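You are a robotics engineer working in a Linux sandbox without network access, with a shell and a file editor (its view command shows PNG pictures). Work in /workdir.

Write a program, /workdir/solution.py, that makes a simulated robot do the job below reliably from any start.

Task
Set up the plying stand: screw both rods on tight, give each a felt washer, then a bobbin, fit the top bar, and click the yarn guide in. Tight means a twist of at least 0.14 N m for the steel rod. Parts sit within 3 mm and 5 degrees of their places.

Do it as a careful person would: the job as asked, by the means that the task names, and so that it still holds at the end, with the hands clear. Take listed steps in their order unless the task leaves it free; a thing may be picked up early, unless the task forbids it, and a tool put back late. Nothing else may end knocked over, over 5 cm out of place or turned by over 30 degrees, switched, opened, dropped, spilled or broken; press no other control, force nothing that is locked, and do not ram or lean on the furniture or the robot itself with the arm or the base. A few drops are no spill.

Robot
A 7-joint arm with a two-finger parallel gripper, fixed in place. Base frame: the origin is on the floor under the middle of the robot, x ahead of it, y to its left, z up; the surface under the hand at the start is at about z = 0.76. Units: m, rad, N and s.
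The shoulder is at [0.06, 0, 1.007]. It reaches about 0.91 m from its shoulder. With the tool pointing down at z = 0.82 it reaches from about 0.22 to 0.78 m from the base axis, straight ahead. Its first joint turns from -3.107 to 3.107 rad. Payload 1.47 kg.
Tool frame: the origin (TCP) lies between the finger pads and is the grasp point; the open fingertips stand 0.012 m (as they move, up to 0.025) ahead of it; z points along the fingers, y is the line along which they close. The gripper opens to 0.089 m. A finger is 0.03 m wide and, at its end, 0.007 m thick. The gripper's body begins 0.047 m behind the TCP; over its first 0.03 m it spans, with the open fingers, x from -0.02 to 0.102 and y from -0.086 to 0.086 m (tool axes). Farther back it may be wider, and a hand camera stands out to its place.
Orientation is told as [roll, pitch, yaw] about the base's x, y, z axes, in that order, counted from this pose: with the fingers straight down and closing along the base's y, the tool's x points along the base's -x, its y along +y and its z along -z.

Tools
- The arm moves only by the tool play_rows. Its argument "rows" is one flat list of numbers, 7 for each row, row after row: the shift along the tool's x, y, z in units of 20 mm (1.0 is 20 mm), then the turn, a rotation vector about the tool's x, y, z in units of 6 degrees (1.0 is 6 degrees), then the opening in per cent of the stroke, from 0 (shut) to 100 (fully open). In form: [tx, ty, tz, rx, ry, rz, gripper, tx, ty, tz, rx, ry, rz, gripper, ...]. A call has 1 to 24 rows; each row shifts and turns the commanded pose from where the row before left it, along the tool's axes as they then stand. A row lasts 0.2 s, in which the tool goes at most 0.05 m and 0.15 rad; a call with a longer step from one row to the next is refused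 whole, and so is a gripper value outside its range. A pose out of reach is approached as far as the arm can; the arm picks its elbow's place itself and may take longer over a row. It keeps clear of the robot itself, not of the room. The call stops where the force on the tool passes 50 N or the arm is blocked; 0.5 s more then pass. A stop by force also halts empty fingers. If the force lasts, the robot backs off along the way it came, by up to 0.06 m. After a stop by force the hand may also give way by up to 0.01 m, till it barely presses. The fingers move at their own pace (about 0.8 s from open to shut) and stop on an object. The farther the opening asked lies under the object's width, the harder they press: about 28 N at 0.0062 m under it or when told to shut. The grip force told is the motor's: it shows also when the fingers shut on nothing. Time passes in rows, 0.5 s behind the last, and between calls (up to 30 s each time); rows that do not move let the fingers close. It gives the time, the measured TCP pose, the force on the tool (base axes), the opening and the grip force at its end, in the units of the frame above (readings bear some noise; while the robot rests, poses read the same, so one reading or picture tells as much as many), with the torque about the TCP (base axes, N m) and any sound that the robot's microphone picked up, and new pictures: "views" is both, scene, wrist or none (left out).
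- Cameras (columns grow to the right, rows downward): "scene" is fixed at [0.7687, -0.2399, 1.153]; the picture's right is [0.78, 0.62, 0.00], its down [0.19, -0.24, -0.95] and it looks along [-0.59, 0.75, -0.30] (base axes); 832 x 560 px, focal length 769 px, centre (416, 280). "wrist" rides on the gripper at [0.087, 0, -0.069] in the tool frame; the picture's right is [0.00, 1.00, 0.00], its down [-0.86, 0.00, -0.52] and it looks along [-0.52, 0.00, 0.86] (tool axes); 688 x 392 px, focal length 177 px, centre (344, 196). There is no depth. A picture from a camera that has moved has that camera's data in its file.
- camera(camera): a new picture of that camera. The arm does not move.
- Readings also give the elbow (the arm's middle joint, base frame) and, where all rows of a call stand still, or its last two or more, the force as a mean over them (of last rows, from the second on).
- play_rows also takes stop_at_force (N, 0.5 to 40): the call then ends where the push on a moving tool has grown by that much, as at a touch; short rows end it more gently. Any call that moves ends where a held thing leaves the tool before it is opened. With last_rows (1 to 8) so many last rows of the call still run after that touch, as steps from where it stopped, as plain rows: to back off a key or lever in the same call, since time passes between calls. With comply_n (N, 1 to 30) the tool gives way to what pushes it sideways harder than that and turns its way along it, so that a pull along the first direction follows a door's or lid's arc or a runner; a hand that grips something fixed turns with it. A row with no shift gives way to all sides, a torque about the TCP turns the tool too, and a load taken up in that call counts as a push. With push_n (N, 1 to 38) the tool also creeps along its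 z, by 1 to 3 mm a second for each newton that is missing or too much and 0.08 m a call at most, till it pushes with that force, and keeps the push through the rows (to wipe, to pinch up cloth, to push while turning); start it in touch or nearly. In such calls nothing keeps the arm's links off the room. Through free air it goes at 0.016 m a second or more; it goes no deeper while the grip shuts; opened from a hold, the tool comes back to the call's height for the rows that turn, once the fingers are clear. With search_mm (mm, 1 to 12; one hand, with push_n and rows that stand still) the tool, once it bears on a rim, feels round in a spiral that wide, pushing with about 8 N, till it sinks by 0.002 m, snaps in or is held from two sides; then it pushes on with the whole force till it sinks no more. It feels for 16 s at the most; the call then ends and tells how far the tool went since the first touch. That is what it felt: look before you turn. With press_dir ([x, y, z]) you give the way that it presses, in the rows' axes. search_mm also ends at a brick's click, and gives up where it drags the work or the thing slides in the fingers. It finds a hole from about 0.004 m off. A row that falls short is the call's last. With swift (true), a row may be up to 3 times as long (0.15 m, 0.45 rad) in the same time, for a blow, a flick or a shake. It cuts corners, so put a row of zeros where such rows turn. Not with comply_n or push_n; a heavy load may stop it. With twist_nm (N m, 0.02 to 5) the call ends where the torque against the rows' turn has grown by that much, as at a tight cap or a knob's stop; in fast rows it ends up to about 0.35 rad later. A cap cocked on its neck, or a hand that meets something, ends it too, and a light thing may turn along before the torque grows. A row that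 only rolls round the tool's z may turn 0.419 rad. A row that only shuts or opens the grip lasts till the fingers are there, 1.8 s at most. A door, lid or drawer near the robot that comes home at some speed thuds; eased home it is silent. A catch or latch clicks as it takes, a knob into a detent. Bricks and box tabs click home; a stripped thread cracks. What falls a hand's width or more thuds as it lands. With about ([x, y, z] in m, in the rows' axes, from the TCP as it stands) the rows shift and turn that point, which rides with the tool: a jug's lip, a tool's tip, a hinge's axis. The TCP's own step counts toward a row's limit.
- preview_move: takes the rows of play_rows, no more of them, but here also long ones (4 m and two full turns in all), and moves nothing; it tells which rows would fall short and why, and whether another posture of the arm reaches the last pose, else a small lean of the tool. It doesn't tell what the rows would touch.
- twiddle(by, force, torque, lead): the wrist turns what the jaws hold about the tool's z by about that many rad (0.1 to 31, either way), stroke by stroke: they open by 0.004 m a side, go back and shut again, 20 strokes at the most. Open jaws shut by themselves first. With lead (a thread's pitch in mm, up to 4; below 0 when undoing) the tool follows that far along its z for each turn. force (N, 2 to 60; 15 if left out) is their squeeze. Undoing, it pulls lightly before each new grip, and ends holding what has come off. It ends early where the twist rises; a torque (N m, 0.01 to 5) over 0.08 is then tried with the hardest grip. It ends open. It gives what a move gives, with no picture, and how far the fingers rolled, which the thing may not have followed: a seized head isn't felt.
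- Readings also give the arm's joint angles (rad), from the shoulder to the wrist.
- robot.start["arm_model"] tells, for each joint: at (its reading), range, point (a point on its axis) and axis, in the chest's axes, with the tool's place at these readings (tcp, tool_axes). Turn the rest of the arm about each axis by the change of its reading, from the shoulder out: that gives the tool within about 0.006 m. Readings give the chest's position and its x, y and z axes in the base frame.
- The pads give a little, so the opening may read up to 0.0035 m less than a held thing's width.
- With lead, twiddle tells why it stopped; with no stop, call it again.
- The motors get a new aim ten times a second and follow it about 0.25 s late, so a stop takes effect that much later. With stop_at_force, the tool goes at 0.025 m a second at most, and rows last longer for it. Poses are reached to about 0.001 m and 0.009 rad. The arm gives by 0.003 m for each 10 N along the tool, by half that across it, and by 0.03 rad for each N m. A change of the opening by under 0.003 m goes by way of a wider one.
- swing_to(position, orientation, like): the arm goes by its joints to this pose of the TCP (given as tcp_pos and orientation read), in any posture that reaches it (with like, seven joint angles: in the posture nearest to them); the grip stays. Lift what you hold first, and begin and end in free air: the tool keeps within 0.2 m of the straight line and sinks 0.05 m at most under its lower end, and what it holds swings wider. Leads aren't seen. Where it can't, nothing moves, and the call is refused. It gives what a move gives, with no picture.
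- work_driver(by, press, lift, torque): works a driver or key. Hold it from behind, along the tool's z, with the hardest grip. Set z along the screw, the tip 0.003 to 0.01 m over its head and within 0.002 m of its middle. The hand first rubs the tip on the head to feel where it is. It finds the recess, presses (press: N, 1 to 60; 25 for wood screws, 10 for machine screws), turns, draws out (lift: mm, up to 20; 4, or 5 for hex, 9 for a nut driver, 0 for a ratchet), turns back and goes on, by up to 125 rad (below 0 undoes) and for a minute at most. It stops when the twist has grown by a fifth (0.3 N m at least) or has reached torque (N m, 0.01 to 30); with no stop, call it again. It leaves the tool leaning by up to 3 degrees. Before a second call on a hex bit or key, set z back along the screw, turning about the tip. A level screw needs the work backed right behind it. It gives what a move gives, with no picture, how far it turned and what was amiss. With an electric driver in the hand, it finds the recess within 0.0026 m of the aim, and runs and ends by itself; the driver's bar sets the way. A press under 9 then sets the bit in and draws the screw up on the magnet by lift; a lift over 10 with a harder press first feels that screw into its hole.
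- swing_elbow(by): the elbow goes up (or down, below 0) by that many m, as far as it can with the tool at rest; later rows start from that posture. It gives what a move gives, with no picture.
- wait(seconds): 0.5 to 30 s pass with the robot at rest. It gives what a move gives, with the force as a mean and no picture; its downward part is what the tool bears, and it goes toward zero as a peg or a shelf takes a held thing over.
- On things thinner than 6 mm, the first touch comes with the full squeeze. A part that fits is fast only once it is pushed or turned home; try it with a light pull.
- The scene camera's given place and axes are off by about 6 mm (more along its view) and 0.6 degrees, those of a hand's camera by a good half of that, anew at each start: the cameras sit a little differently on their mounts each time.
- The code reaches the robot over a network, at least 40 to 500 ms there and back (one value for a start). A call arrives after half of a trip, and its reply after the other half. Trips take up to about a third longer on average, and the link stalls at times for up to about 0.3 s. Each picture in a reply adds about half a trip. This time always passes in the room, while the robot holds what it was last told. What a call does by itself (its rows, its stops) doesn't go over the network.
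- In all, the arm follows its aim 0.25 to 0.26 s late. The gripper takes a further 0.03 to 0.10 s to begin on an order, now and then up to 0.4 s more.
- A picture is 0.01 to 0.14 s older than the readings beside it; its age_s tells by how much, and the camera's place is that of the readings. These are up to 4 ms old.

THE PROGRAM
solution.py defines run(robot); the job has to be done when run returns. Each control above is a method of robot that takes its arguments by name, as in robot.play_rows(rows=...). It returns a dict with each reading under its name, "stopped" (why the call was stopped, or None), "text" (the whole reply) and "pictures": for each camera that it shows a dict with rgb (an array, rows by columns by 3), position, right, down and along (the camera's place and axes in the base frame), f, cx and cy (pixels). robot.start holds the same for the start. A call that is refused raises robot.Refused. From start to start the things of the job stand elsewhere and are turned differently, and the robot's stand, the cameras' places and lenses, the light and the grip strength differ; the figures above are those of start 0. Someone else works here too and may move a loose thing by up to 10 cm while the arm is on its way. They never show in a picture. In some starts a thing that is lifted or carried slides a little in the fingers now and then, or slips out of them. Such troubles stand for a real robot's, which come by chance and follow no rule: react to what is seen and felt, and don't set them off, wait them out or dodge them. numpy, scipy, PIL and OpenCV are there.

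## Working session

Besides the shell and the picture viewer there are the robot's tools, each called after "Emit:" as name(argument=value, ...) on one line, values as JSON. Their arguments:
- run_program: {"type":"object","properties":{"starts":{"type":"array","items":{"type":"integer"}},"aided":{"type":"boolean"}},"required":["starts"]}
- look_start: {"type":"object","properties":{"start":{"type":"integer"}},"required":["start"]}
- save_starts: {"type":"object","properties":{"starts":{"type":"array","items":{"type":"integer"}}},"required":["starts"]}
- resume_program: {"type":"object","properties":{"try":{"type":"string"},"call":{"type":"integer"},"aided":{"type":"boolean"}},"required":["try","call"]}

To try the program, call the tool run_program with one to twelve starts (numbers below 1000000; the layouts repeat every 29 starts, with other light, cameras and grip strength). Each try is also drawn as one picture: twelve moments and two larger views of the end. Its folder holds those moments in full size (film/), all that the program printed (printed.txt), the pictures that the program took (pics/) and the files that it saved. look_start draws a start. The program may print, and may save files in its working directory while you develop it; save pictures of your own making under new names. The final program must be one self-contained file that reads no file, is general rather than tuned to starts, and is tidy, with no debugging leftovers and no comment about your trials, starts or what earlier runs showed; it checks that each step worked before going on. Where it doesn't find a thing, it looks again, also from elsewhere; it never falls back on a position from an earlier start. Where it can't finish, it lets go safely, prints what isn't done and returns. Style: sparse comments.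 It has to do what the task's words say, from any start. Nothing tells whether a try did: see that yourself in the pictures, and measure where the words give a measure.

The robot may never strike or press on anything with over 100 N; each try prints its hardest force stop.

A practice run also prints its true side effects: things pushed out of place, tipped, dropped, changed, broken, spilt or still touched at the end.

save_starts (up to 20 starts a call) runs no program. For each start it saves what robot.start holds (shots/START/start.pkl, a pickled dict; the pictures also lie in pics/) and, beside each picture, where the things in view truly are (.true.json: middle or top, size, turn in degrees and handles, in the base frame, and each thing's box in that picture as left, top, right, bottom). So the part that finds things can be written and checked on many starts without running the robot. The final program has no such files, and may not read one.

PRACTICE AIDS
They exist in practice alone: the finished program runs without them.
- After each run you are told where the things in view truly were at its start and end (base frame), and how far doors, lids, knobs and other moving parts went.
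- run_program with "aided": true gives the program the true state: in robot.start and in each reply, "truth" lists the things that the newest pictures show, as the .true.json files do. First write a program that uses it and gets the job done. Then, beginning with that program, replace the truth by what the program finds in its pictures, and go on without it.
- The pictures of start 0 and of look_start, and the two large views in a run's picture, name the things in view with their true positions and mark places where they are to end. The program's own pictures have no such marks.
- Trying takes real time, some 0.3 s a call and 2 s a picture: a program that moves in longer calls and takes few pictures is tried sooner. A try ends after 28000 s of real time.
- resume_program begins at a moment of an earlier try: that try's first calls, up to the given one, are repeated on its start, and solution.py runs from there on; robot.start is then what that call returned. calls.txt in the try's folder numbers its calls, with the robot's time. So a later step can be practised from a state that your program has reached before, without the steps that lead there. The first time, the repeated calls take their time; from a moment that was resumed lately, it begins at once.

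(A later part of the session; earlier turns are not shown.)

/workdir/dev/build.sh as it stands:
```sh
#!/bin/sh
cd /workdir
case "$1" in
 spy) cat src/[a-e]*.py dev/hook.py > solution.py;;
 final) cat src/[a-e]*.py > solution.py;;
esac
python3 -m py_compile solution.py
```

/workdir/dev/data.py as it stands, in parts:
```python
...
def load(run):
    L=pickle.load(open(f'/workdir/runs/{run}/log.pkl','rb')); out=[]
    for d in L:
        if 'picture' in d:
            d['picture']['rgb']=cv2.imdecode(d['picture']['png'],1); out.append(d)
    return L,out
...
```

View /workdir/v/ov.png

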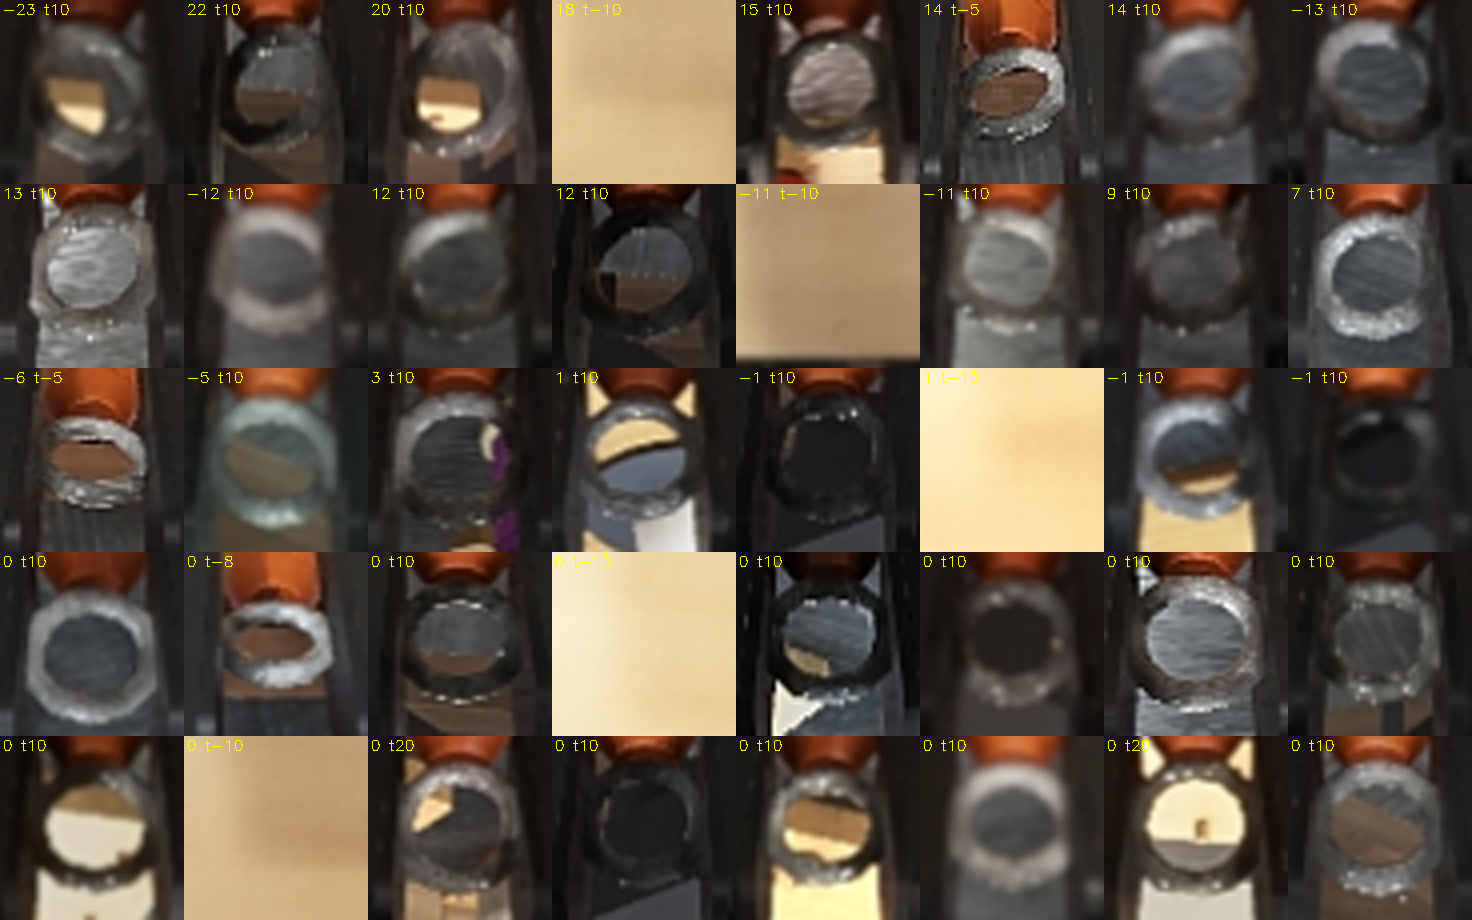

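```bash
cd /workdir; export OMP_NUM_THREADS=1; cat dev/hook.py; cat dev/gyaw.py; cat src/c_arm.py; sed -n 1,60p src/a_geometry.py
```

```text
import pickle as _pickle, traceback as _tb, sys as _sys, time as _time
_NAMES = dict(base='plying stand base', rod='steel rod', washer='felt washer', bobbin='plying bobbin', bar='top bar', guide='yarn guide', board='parts board')
class _Spy:
    def __init__(s, robot):
        s.r, s.log, s.start, s.Refused, s.job, s.n, s.truth = robot, [], robot.start, robot.Refused, None, 0, None
        s.lines = open('trace.txt', 'w'); s.note('start', {}, robot.start)
    def dump(s):
        sc = s.job.scene; ix = lambda h: h if h is None or h is HAND else sc.parts.index(h)
        return sc.mount, sc.spread.astype('f4'), [(ix(q.holder), q.local, q.askew, q.edgewise) for q in sc.parts]
    def note(s, name, kw, d):
        stack = [f.name for f in _tb.extract_stack()[:-2] if f.name not in ('run', '_run', '<module>', 'call', 'play', 'wrapped', 'look2', 'snap') and 'solution' in f.filename]
        e = {k: v for k, v in d.items() if k != 'pictures'}; e.update(call=name, n=s.n, stack=stack, kw={k: v for k, v in kw.items() if k != 'rows'})
        if s.job: e['pose'] = s.job.arm.pose; e['gap'] = s.job.arm.gap; e['opening'] = s.job.arm.opening
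        for cam, p in (d.get('pictures') or {}).items():
            p = dict(p); p['png'] = cv2.imencode('.png', p.pop('rgb'))[1]; e['picture' if cam == 'wrist' and name == 'camera' else cam] = p
            if s.job: e['state'] = s.dump()
            s.truth = d.get('truth')
        s.log.append(e)
        if 'tcp_pos' in d:
            known = ('time', 'tcp_pos', 'orientation', 'ft_', 'finger_gap', 'gripper_force', 'joint', 'elbow', 'chest', 'mean f')
            extra = [l[:70] for l in d['text'].split('\n') if l and not l.startswith(known)]
            print(s.n, '>'.join(stack[-3:]), 't%.0f' % d['time'], d['tcp_pos'], d['orientation'], 'F', d['ft_force'], d['ft_torque'][2], 'gap', d['finger_gap'], 'q', d['joint angles'][2], d['joint angles'][3], d['joint angles'][6], *extra, file=s.lines, flush=True)
        else: print(s.n, '>'.join(stack[-3:]), name, file=s.lines, flush=True)
        s.n += 1
    def __getattr__(s, name):
        def call(**kw):
            try: d = getattr(s.r, name)(**kw)
            except s.r.Refused as e:
                print(s.n, 'REFUSED', name, e, file=s.lines, flush=True); s.n += 1; raise
            s.note(name, kw, d); return d
        return call
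_run, _init, _print, _look = run, Job.__init__, print, Scene.look
def _one_thread():
    import ctypes
    cv2.setNumThreads(1)
        lib = ctypes.CDLL(path)
        for n in ('scipy_openblas_set_num_threads64_', 'scipy_openblas_set_num_threads', 'openblas_set_num_threads64_', 'openblas_set_num_threads'):
            if hasattr(lib, n): getattr(lib, n)(1)
def run(robot):
    _one_thread(); t0, c0 = _time.time(), _time.process_time()
    spy = _Spy(robot)
    def init(self, r): _init(self, r); spy.job = self
    def say(*a, **k):
        if 'file' in k: return _print(*a, **k)
        _print('   ##', *a, file=spy.lines, flush=True)
        if not str(a[0]).startswith('  '): _print(*a)
    def look2(sc):
        before = sc.held.local if sc.held else None
        try: _look(sc)
        finally:
            spy.log[-1]['after'] = spy.dump(); out = []
            for p in sc.placed():
                c = apply(sc.frame(p), (0, 0, dict(base=.019, board=.015).get(p.kind, p.height/2)))
                if p is sc.held or p is sc.base and np.linalg.norm(c-sc.arm.pose[:3]) < .25 or np.linalg.norm((c-sc.arm.pose[:3])[:2]) < .03:
                    ts = [t for t in spy.truth or [] if t['name'] == _NAMES[p.kind]]
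                    out += [p.kind+'H'*(p is sc.held), '%.2f' % sc.trial([sc.view], [p])[0]]
                    if ts: out.append(str((1000*min((c-t['centre'] for t in ts), key=np.linalg.norm)).round(1)))
                    if p is sc.held: out.append('moved %s' % (1000*(p.local-before)[:3, 3]).round(1))
            say('  ', *out)
    Job.__init__ = init; Scene.look = look2; globals()['print'] = say
    try: _run(spy)
    except Exception: say(_tb.format_exc()[-900:])
    finally: say('  wall %.0f cpu %.0f' % (_time.time()-t0, _time.process_time()-c0)); _pickle.dump(spy.log, open('log.pkl', 'wb'))
import sys,pickle,glob,numpy as np
for d in sorted(sum([glob.glob(f'/workdir/runs/{p}*') for p in sys.argv[1:]],[])):
    try: L=pickle.load(open(d+'/log.pkl','rb'))
    except Exception: continue
    out=[]
    for e in L:
        if 'picture' in e and e.get('truth') and any(s in e['stack'] for s in ('fit_guide',)):
            g=[t for t in e['truth'] if t['name']=='yarn guide']; b=[t for t in e['truth'] if t['name']=='plying stand base']; 
            if g:
                h=np.degrees(e['pose'][3]); y=g[0].get('yaw',g[0].get('turn_deg'))
                out.append('%s h%.0f g%.1f'%(e['stack'][-2][:5],(y-h+90)%180-90,1000*e['gap'])+(' b%.0f'%((y-b[0]['yaw']+180)%360-180) if b and 'present' in e['stack'] else ''))
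    print(d[-12:],' | '.join(out))


class Arm:
    """The robot's moves, in terms of poses, and its latest readings."""

    STROKE = 0.089

    def __init__(self, robot):
        self.robot = robot
        self.kinematics = Kinematics(robot.start)
        self.opening = self.STROKE
        self.sounds = ""
        self.read(robot.start)

    def read(self, reply):
        self.reply = reply
        self.axes = Rotation.from_euler("xyz", reply["orientation"]).as_matrix() @ np.diag([-1.0, 1, -1])
        self.pose = np.r_[reply["tcp_pos"], Rotation.from_matrix(self.axes @ FLIP).as_euler("ZXY")]
        self.tool = np.vstack([np.column_stack([self.axes, self.pose[:3]]), (0, 0, 0, 1)])
        self.gap = reply["finger_gap"]
        self.sounds += str(reply.get("heard", ""))

    @property
    def clicked(self):
        return self.sounds.rfind("snap") > self.sounds.rfind("pop")

    @property
    def down(self):
        return (self.axes.T @ -UP).tolist()

    def at(self, point):
        return self.pose[:3] + self.axes @ point

    def play(self, path, **options):
        """Follows the path from its first pose on; False if the call was stopped."""
        axes = axes_of(path)
        back = axes[:-1].transpose(0, 2, 1)
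        shift = np.einsum("nij,nj->ni", back, np.diff(path[:, :3], axis=0)) / 0.02
        turn = Rotation.from_matrix(back @ axes[1:]).as_rotvec() / rad(6)
        rows = np.column_stack([shift, turn, np.full(len(shift), 100 * self.opening / self.STROKE)])
        for first in range(0, len(rows), 24):
            self.read(self.robot.play_rows(rows=rows[first:first + 24].ravel().tolist(), **options))
            if self.reply["stopped"]:
                return False
        return True

    def shift(self, by, step=0.02, **options):
        count = max(1, int(np.ceil(np.linalg.norm(by) / step)))
        return self.play(np.linspace(self.pose, self.pose + np.r_[by, 0, 0, 0], count + 1), **options)

    def settle(self, pose):
        """Makes up the last small error exactly, in the present posture."""
        if (np.linalg.norm(pose[:3] - self.pose[:3]) > 0.02
                or Rotation.from_matrix(axes_of(pose).T @ self.axes).magnitude() > 0.15):
            raise Trouble("the hand did not get to its place")
        self.swing(pose, list(self.reply["joint angles"]))

    def swing(self, pose, like=None):
        """Goes by the joints into a posture like the given one, or else into the plain one."""
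        like = like or self.kinematics.solve(pose[None])[0][0].tolist()
        orientation = Rotation.from_matrix(axes_of(pose) @ np.diag([-1.0, 1, -1])).as_euler("xyz")
        try:
            self.read(self.robot.swing_to(position=pose[:3].tolist(), orientation=orientation.tolist(), like=like))
        except self.robot.Refused:
            self.play(between([self.pose, pose]))

    def raise_elbow(self):
        if abs(self.reply["joint angles"][2]) > 0.4:
            self.read(self.robot.swing_elbow(by=0.3))

    def grip(self, opening):
        self.opening = opening
        self.play(np.array([self.pose, self.pose]))

    def press(self, force):
        """Presses down, feeling round for a hole."""
        self.play(np.array([self.pose] * 3), push_n=force, search_mm=4, press_dir=self.down)

    def rest(self):
        self.read(self.robot.wait(seconds=0.5))

    def twist(self, point):
        """The torque on the hand about the vertical through point."""
        return self.reply["ft_torque"][2] + np.cross(self.pose[:3] - point, self.reply["ft_force"])[2]
"""Set up the plying stand: rods, felt washers, bobbins, top bar and yarn guide."""
from collections import Counter
from dataclasses import dataclass, replace
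from functools import partial
from itertools import combinations_with_replacement

import cv2
import numpy as np
from scipy import linalg, ndimage
from scipy.spatial.transform import Rotation

rad = np.radians
UP = np.array([0.0, 0.0, 1.0])
FLIP = np.diag([1.0, -1.0, -1.0])
SHOULDER = np.array([0.06, 0.0])

TABLE = 0.76
BASE_TOP = 0.789
STUD_TOP = 0.798
FOOT_TOP = 0.805
ROD_SHOULDER = 0.924
ROD_TOP = 0.945
STUDS = ((0.05, 0.016), (-0.05, 0.016))
SOCKET = (0.0, -0.036)


class Trouble(Exception):
    """A step did not go as planned."""


class Cramped(Trouble):
    """The hand has no room or reach for a part."""


class Lost(Exception):
    """A part cannot be found from any viewpoint."""


def wrap(angle):
    return (angle + np.pi) % (2 * np.pi) - np.pi


def spin(angle):
    c, s = np.cos(angle), np.sin(angle)
    return np.array([[c, -s], [s, c]])


def bearing(points):
    points = np.asarray(points)
    return np.arctan2(points[..., 1] - SHOULDER[1], points[..., 0] - SHOULDER[0])


def lookout(side, radius=0.47, turn=0.0):
    """A pose high over the table, at this bearing, from which the hand camera sees the work."""
    return np.r_[SHOULDER + radius * np.array([np.cos(side), np.sin(side)]), 1.1, side + turn, 0, -0.35]


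# A pose is [x, y, z, heading, roll, tilt] of the TCP. The heading points to the camera's
# side of the hand, and a positive tilt leans the hand back to that side.
def axes_of(poses):
```

```bash
cd /workdir; cat src/d3_scene.py; ls runs | cut -c1-3 | uniq -c | tr '\n' ' '
```

```text
PLAY_MM = {"rod": 0.2, "washer": 1.0, "bobbin": 0.7, "bar": 0.4, "guide": 0.4}
SWAY_DEGREES = {"rod": (0.2, 0.25, 0), "washer": (0.3, 0.3, 0), "bobbin": (0.3, 0.5, 0),
                "bar": (0.3, 0.6, 0.3), "guide": (0.5, 0.5, 0)}
SEEN = 0.45


def in_reach(points):
    return np.abs(np.linalg.norm(np.asarray(points)[..., :2] - SHOULDER, axis=-1) - 0.54) < 0.33


def work_bearing(start):
    """The direction of the job: where the first pictures show purple yarn and red felt."""
    yarn, felt = [], []
    for view in map(View, start["pictures"].values()):
        red, green, blue = cv2.split(cv2.blur(view.image, (5, 5)))
        for points, mask in ((yarn, np.minimum(red, blue) > 1.5 * green + 12), (felt, red > green + blue + 60)):
            cast = view.cast(np.argwhere(mask)[:, ::-1], TABLE + 0.04)
            points.extend(cast[in_reach(cast)])
    middles = [np.mean(points, axis=0) for points in (yarn, felt) if points]
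    return bearing(np.mean(middles or [start["tcp_pos"]], axis=0))


class Scene(Tracker):
    """Where the parts are, as far as the hand camera has shown it."""

    def __init__(self, robot, arm):
        self.robot, self.view, self.gripped = robot, None, None
        self.base, self.board = Part("base"), Part("board")
        stock = [("rod", (-0.03, 0.06), 0.018, 0.031), ("rod", (0.03, 0.06), 0.018, 0.031),
                 ("washer", (-0.0345, 0), 0.026, 0.031), ("washer", (0.0345, 0), 0.026, 0.031),
                 ("guide", (0, -0.06), 0.004, 0.018)]
        stock = [Part(kind, home=Seat(self.board, at, TABLE + z, TABLE + entry)) for kind, at, z, entry in stock]
        super().__init__(arm, [self.board, self.base, Part("bobbin"), Part("bobbin"), Part("bar"), *stock])
        for part in stock:
            self.seat(part, part.home)

    @property
    def held(self):
        return next((part for part in self.parts if part.holder is HAND), None)

    def of_kind(self, kind):
        return [part for part in self.parts if part.kind == kind]

    def bodies(self):
        return [part for part in self.placed() if part.holder is None]

    def spot(self, seat, height):
        return np.r_[apply(self.frame(seat.holder), (*seat.at, 0))[:2], height]

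    def covers(self, part, point):
        """Whether the point lies in the part's footprint."""
        local, solid = apply(np.linalg.inv(self.frame(part)), point), part.solids[0]
        return np.all(np.abs(local[:2]) < np.add(solid.half, solid.radius))

    def under(self, point):
        return [body for body in (self.base, self.board) if self.covers(body, point)]

    def ground(self, point):
        return TABLE + max((body.solids[0].high for body in self.under(point)), default=0)

    def blocks(self, without=()):
        blocks = []
        for part in (part for part in self.placed() if part not in without and part.holder is not HAND):
            frame = self.frame(part)
            for solid in (solid for solid in part.solids if solid.high > solid.low):
                ends = apply(frame, [(*solid.at, solid.low), (*solid.at, solid.high)])
                shape = (0, (solid.radius, (solid.high - solid.low) / 2)) if part.lying else (solid.radius, solid.half)
                blocks.append(block(ends.mean(0), ends[:, 2].max() + part.lying * solid.radius, *shape, yaw_of(frame)))
        return blocks

    def seat(self, part, seat, yaw=0.0, doubt=0.0):
        part.holder, part.askew, part.edgewise, play = seat.holder, False, False, PLAY_MM[part.kind] + doubt
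        self.set_place(part, placement(*seat.at, seat.height - TABLE * bool(seat.holder), yaw),
                       (play, play, 0.2 + doubt), (2 * doubt, 2 * doubt, 0))

    def stand(self, part, local, askew=False, edgewise=False):
        part.holder, part.askew, part.edgewise = None, askew, edgewise
        self.set_place(part, local, (0, 0, 0), (0, 0, 0))
        self.jog(part, 5 if askew else 3)

    def jog(self, body, mm):
        """Allows for a loose body having shifted and turned."""
        turn = 1.5 if body.lying else 0 if body.solids[0].radius else 0.8
        self.loosen(body, mm * np.array([1, 1, body.askew]), mm * np.array([2 * body.askew, 2 * body.askew, turn]),
                    body.height / 2)

    def take(self, part, height):
        frame = self.frame(part)
        grip = apply(np.linalg.inv(self.arm.tool) @ frame, height * UP) * (1, 0, 1)
        self.gripped = hold_for(grip, self.arm.pose[5] - lean_of(frame, self.arm.pose[3]), height), height
        part.holder = HAND
        self.slide(0, 1)

    def slide(self, by, doubt=2.0):
        """Takes the held part to have slid down so far since it was gripped."""
        (local, height), part = self.gripped, self.held
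        vague = 3 if part.askew else 1
        self.set_place(part, local @ placement(0, 0, -by), (0.5 * vague, 0.3, 0.6 * doubt ** 2),
                       np.multiply(SWAY_DEGREES[part.kind], doubt * vague), height)

    def hang(self, by):
        """Takes the held part to be gripped so much nearer to its top from now on."""
        local, height = self.gripped
        self.gripped = local @ placement(0, 0, -by), height + by
        self.slide(0)

    def shake(self, doubt):
        """Allows for the held part having shifted a little in the fingers."""
        self.loosen(self.held, np.multiply((0.2, 0, 1.2), doubt),
                    np.multiply(SWAY_DEGREES[self.held.kind], doubt), self.gripped[1])

    def feel(self, height):
        """Takes in that the held part's underside was felt at this height."""
        if abs(self.frame(self.held)[2, 3] - height) > 0.003:
            self.slide((self.arm.tool @ self.gripped[0])[2, 3] - height)
        self.measure(self.held, height)

    def snap(self):
        self.view = View(self.robot.camera(camera="wrist")["pictures"]["wrist"], self.mount)
        self.view.mask_hand(self.arm.tool, self.arm.gap)
        return self.view

    def guesses(self, part, views, around, span, lying=False):
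        """The frames in which the pictures suggest that the part rests."""
        faces, places = part.faces(lying), []
        for view in views:
            view.adjust(self.mount)
            for x, y, yaw in list(filter(in_reach, view.proposals(faces, around, span)))[:4 if part.home else 3]:
                pixel = view.project(np.array([[x, y, TABLE + faces[0].high]]))
                for ground in (BASE_TOP, TABLE + self.board.height, TABLE) if part.home else (TABLE,):
                    point = view.cast(pixel, ground + faces[0].high)[0]
                    if ground == TABLE or abs(self.ground(point) - ground) < 0.001:
                        break
                if all(np.hypot(*(point[:2] - other[:2])) > 0.008 or abs(np.sin(yaw - other[3])) > 0.1
                       for other in places):
                    places.append((*point[:2], ground, yaw))
        turns = (0, np.pi) if part.kind in ("base", "board") or part.kind == "guide" and lying else (0,)
        return [part.resting(*place[:3], place[3] + turn, lying) for place in places for turn in turns]

    def overlaps(self, part):
        """Whether the part is where its twin is, or before the work begins, any other body."""
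        rivals = self.of_kind(part.kind) if part.home else self.bodies()
        return any(self.covers(other, apply(self.frame(part), height * UP)) for height in (0, part.height / 2)
                   for other in rivals if other is not part and other in self.placed())

    def wrong_yarn(self, part, views):
        """Whether the place where the part should show purple yarn has another colour."""
        colours = [sample(view.image, (pixels - 3 * normals)[None])[0] for view in views
                   for _, solid, pixels, normals, *_ in self.marks(view, [part]) if solid.cue == "purple"]
        red, green, blue = np.vstack([*colours, np.zeros((0, 3))]).T
        return np.sum(np.minimum(red, blue) > 1.15 * green + 3) < 0.2 * len(red)

    def locate(self, part, changes, views, least):
        """Adopts the change that fits the pictures best, if one fits better than least."""
        before, best = self.state(), (least, None)
        for change in changes:
            change()
            if not self.overlaps(part):
                share, amount, _ = self.fit_all(views, self.family(part) or [part])
                if share * amount / (amount + 10) > best[0] and not self.wrong_yarn(part, views):
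                    best = share * amount / (amount + 10), self.state()
            self.restore(before)
        self.restore(best[1] or before)
        return best[1] is not None

    def seek(self, part, views, around, least):
        """Searches for a part; once the work has begun it may have fallen, or be on a seat."""
        fallen = part.home is not None
        changes = [partial(self.seat, part, seat, 0, 1.5) for seat in (part.home, part.goal) if seat and seat.holder]
        changes += [partial(self.stand, part, local, fallen and part.kind not in LYING_SOLIDS)
                    for local in self.guesses(replace(part, edgewise=False), views, around, 0.5)]
        if fallen and part.kind in LYING_SOLIDS:
            changes += [partial(self.stand, part, local, True)
                        for local in self.guesses(part, views, around, 0.5, lying=True)]
        found = self.locate(part, changes, views, least)
        if fallen and part.kind == "bar":
            changes = [partial(self.stand, part, local, edgewise=True)
                       for local in self.guesses(replace(part, edgewise=True), views, around, 0.5)]
            found |= self.locate(part, changes, views, self.trial(views, [part])[0] + 0.03 if found else least)
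        if found and part.lying:
            x, y, _ = apply(part.local, part.height / 2 * UP)
            propped = [part.resting(x, y, TABLE + rise, yaw_of(part.local), True, lean)
                       for rise in (0.005, 0.015, 0.025, 0.035) for lean in rad([-18, -9, 0, 9])]
            changes = [partial(self.stand, part, local, True) for local in (part.local, *propped)]
            self.locate(part, changes, views, least)
        if found and part.askew:
            middle, shell = apply(part.local, part.height / 2 * UP), part.shell()
            level = part.resting(*middle[:2], self.ground(middle), yaw_of(part.local), part.lying)
            if np.abs(apply(level, shell) - apply(part.local, shell))[:, 2].max() < 0.005:
                self.stand(part, level)
        return found

    def account(self, views, around, parts):
        """Checks these parts against the pictures and seeks the strays; gives those not found."""
        missing = []
        for part in parts:
            share = self.trial(views, self.family(part) or [part])[0] if part in self.placed() else 0
            if share < 0.6 and not self.seek(part, views, around, max(SEEN, share + 0.1)) and share < SEEN:
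                missing.append(part)
        return missing

    def explain(self, body, changes, good):
        """Where the body's fit to the picture is not good, adopts a change that clearly betters it."""
        def judged():
            share, amount, strain = self.trial([self.view], self.family(body))
            return share - 0.015 * strain, share, amount, self.state()

        score, share, amount, before = judged()
        best = score + 0.04, share, amount, before
        for change in changes if amount > 15 and score < good else ():
            change()
            best = max(best, judged(), key=lambda result: result[0])
            self.restore(before)
        self.restore(best[3])
        return best[1], amount

    def look(self):
        """Brings the estimate up to a new picture."""
        view, shown, moved = self.snap(), [], None
        for body in self.bodies():
            self.jog(body, 0.2)
            share, amount = self.explain(body, [partial(self.jog, body, 3)], 0.72)
            doubtful = share < 0.6 and amount > 30 and not body.lying and not body.edgewise
            guesses = self.guesses(body, [view], body.local[:2, 3], 0.12) if doubtful else []
            changes = [partial(self.stand, body, local) for local in guesses]
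            if self.locate(body, changes, [view], max(0.55, share + 0.15)):
                moved = body
            elif share > 0.3:
                shown += self.family(body)
        if self.held:
            # How far a rod has slid hardly shows from above; that is left to touch.
            slides = [0] if self.held.kind == "rod" else np.arange(0, 0.025, 0.004)
            self.explain(self.held, [partial(self.slide, by) for by in slides], 0.55)
            shown.append(self.held)
        self.fit(view, shown)
        if moved:
            raise Trouble(f"the {moved.kind} has been moved")

    def sees(self, part):
        return self.trial([self.view], self.family(part) or [part])[0] > 0.3

    def misses(self, part):
        """Whether the part ought to show in the last picture and does not."""
        share, amount, _ = self.trial([self.view], self.family(part) or [part])
        return amount > 15 and share < 0.3
      1 002       1 004       1 005       1 006       1 007       1 008       1 009       1 010      12 011       6 012      12 013       3 014       6 015      12 016      10 017       8 018       6 019      12 020       1 021       1 022      12 023      12 024      10 025      12 026       1 027       6 028       5 029       4 030       8 031      12 032       5 033       4 034       5 035      12 036      12 037       1 038      12 039      12 040 
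```

```bash
cd /workdir; export OMP_NUM_THREADS=1; cat > dev/ringgap.py <<'E'
import sys,pickle,glob,numpy as np
rows=[]
for d in sorted(glob.glob('/workdir/runs/0[1-4]*')):
    try: L=pickle.load(open(d+'/log.pkl','rb'))
    except Exception: continue
    G=[e for e in L if 'fit_guide' in e.get('stack',())]
    sh=[i for i,e in enumerate(G) if 'shut' in e['stack']]
    if not sh: continue
    G=G[sh[-1]:]
    offs=[];gaps=[]
    for e in G:
        if 'release' in e['stack'] : break
        if 'finger_gap' in e: gaps.append('%s%.1f'%(e['stack'][-1][0] if 'travel' not in e['stack'] else 'T',1000*e['finger_gap']))
        if 'picture' in e and e.get('truth'):
            g=[t for t in e['truth'] if t['name']=='yarn guide']
            if g: offs.append((g[0]['yaw']-np.degrees(e['pose'][3]))%180-90); gaps.append('[%.0f]'%offs[-1])
    if offs: rows.append((offs[-1],d[14:],round(np.degrees(G[0]['pose'][5])),' '.join(gaps[:15])))
rows.sort(key=lambda r:-abs(r[0]))
for r in rows[:32]: print('%.0f'%r[0],*r[1:])
import collections,re
c=collections.Counter()
for r in rows:
    if abs(r[0])<2.5:
        g=[float(x) for x in re.findall(r'[a-zA-Z](\d+\.\d)',r[3])]; c[round(g[0]-g[min(len(g)-1,6)],1)]+=1
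print(len(rows),c)
E
python3 dev/ringgap.py
```

```text
-78 025_start186 10 p18.1 p18.1 [-78] T18.1 T18.1 T18.1 T18.1 [-77] s18.1 p18.1 p18.1 [-78] s18.1 p18.1
-67 025_start190 10 p17.7 p17.7 [-67] T17.7 T17.7 T17.7 T17.7 [-67] s17.7 p17.7 p17.7 [-67] s17.7 p17.7
-52 025_start175 10 p18.0 p18.0 [-52] T18.0 T18.0 T18.0 [-52] s18.0 p18.0 p18.0 [-52] s18.0 p18.0
-52 019_start88 10 p18.0 p18.0 [-53] T18.0 T18.0 T18.0 [-53] s18.0 p18.0 p18.0 [-52] s18.0 p18.0
-42 025_start176 10 p17.5 p17.5 [-42] T17.5 T17.5 T17.5 [-42] s17.5 p17.5 p17.5 [-42] s17.5 p17.5
-23 019_start92 10 p18.2 p18.2 [-22] T18.2 T18.2 T18.2 [-23] s18.2 p18.2 p18.2 [-23] s18.2 p18.2
22 025_start181 10 p18.0 p18.0 [22] T18.0 T18.0 T18.0 T18.0 [21] s18.0 p18.0 p18.0 [22] s18.0 p18.0
20 025_start179 10 p18.4 p18.4 [20] T18.4 T18.4 T18.4 T18.4 [20] s18.4 p18.4 p18.4 [20] s18.4 p18.4
18 033_start214 -10 g18.8 s18.8 [12] T18.8 T18.4 T18.4 T18.4 [18] s18.4 s18.4 s18.4 [18] s18.4 s18.4
15 025_start183 10 p19.1 p19.1 [15] T19.1 T19.1 T19.1 T19.1 T19.1 [15] s19.1 p19.1 p19.1 [15] s19.1 p19.1
14 023_start151 -5 g19.4 s19.4 [0] T19.4 T18.7 T18.7 [14] s18.7 s18.7 s18.7 [14] s18.7 s18.7
14 023_start148 10 g19.1 s19.1 [0] T19.1 T18.8 T18.8 T18.8 [14] s18.8 s18.8 s18.8 [14] s18.8 s18.8 p18.8
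-13 016_start32 10 g19.3 s19.3 [0] T19.3 T18.8 T18.8 [-13] s18.8 s18.8 s18.8 [-13] s18.8 s18.8 s18.8
13 024_start162 10 g19.3 s19.3 [-0] T19.3 T19.0 T19.0 [13] s19.0 s19.0 s19.0 [13] s19.0 s19.0 s19.0 p19.0
-12 024_start158 10 g19.2 s19.2 [0] T19.2 T18.7 T18.7 [-12] s18.7 s18.7 s18.7 [-12] s18.7 s18.7
12 028_start206 10 g19.3 s19.3 [0] T19.3 T19.3 T18.6 T18.6 [12] s18.6 s18.6 s18.6 [12] s18.6 s18.6
12 019_start94 10 p19.0 p19.0 [12] T19.0 T19.0 T19.0 [12] s19.0 p19.0 p19.0 [12] s19.0 p19.0
-11 015_start2 -10 g19.2 s19.2 [-0] T18.8 T18.8 T18.8 [-10] s18.8 s18.8 s18.8 [-11] s18.8 s18.8 s18.8 s18.8
-11 036_start12 10 p19.1 p19.1 [0] T19.1 T18.8 T18.8 T18.8 [-11] s18.8 p18.8 p18.8 [-11] s18.8 p18.8
9 036_start3 10 p19.1 p19.1 [0] T19.1 T19.1 T19.1 T19.1 [8] s19.1 p19.1 p19.1 [9] s19.1 p19.1
7 020_start134 10 g19.1 s19.1 [0] T19.1 T19.1 T19.1 [7] s19.1 s19.1 s19.1 [7] s19.1 s19.1
-6 026_start209 -5 g19.6 s19.6 [0] T19.1 T19.1 T19.1 [-6] s19.1 s19.1 s19.1 [-6] s19.1 s19.1
-6 023_start154 10 g19.1 s19.1 [-0] T19.1 T19.1 T19.1 [1] s19.1 s19.1 s19.1 [1] s19.1 s19.1 s19.1 s19.1
-5 019_start91 10 p19.0 p19.0 [-2] T19.0 T19.0 T19.0 T19.0 [-6] s19.0 p19.0 p19.0 [-5] s19.0 p19.0
3 025_start188 10 p19.3 p19.3 [3] T19.3 T19.3 T19.3 [3] s19.3 p19.3 p19.3 [3] s19.3 p19.3
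1 025_start193 10 p19.3 p19.3 [1] T19.3 T19.3 T19.3 T19.3 [1] s19.3 p19.3 p19.3 [1] s19.3 p19.3
-1 036_start0 10 p19.6 p19.6 [-2] T19.6 T19.6 T19.6 T19.6 [-1] s19.6 p19.6 p19.6 [-1] s19.6 p19.6
-1 018_start95 10 p19.0 p19.0 [-1] [-1] s19.0 p19.0 p19.0 [-1] s19.0 p19.0
1 036_start7 10 p19.3 p19.3 [-0] T19.3 T19.3 T19.3 T19.3 [-0] s19.3 p19.3 p19.3 [1] s19.3 p19.3
1 033_start218 -10 g19.2 s19.2 [0] T19.2 T19.2 T19.2 T19.2 [1] s19.2 s19.2 s19.2 [1] s19.2 s19.2
1 026_start211 -10 g19.1 s19.1 [0] T19.1 T19.1 T19.1 [1] s19.1 s19.1 s19.1 [1] s19.1 s19.1
1 018_start88 -10 p19.0 p19.0 [1] T19.0 T19.0 T31.1 T0.1 T0.1 T0.1 T0.1
103 Counter({0.0: 66, 19.1: 5, 19.2: 4, 18.9: 1, 19.4: 1, 19.3: 1})
```

```bash
cd /workdir; dev/build.sh final; wc -l solution.py; grep -n "open(\|pickle\|truth\|_Spy" solution.py; python3 -m pyflakes solution.py 2>&1 | head; cp solution.py old/solution_041.py
```

```text
1697 solution.py
python3.13: No module named pyflakes
```

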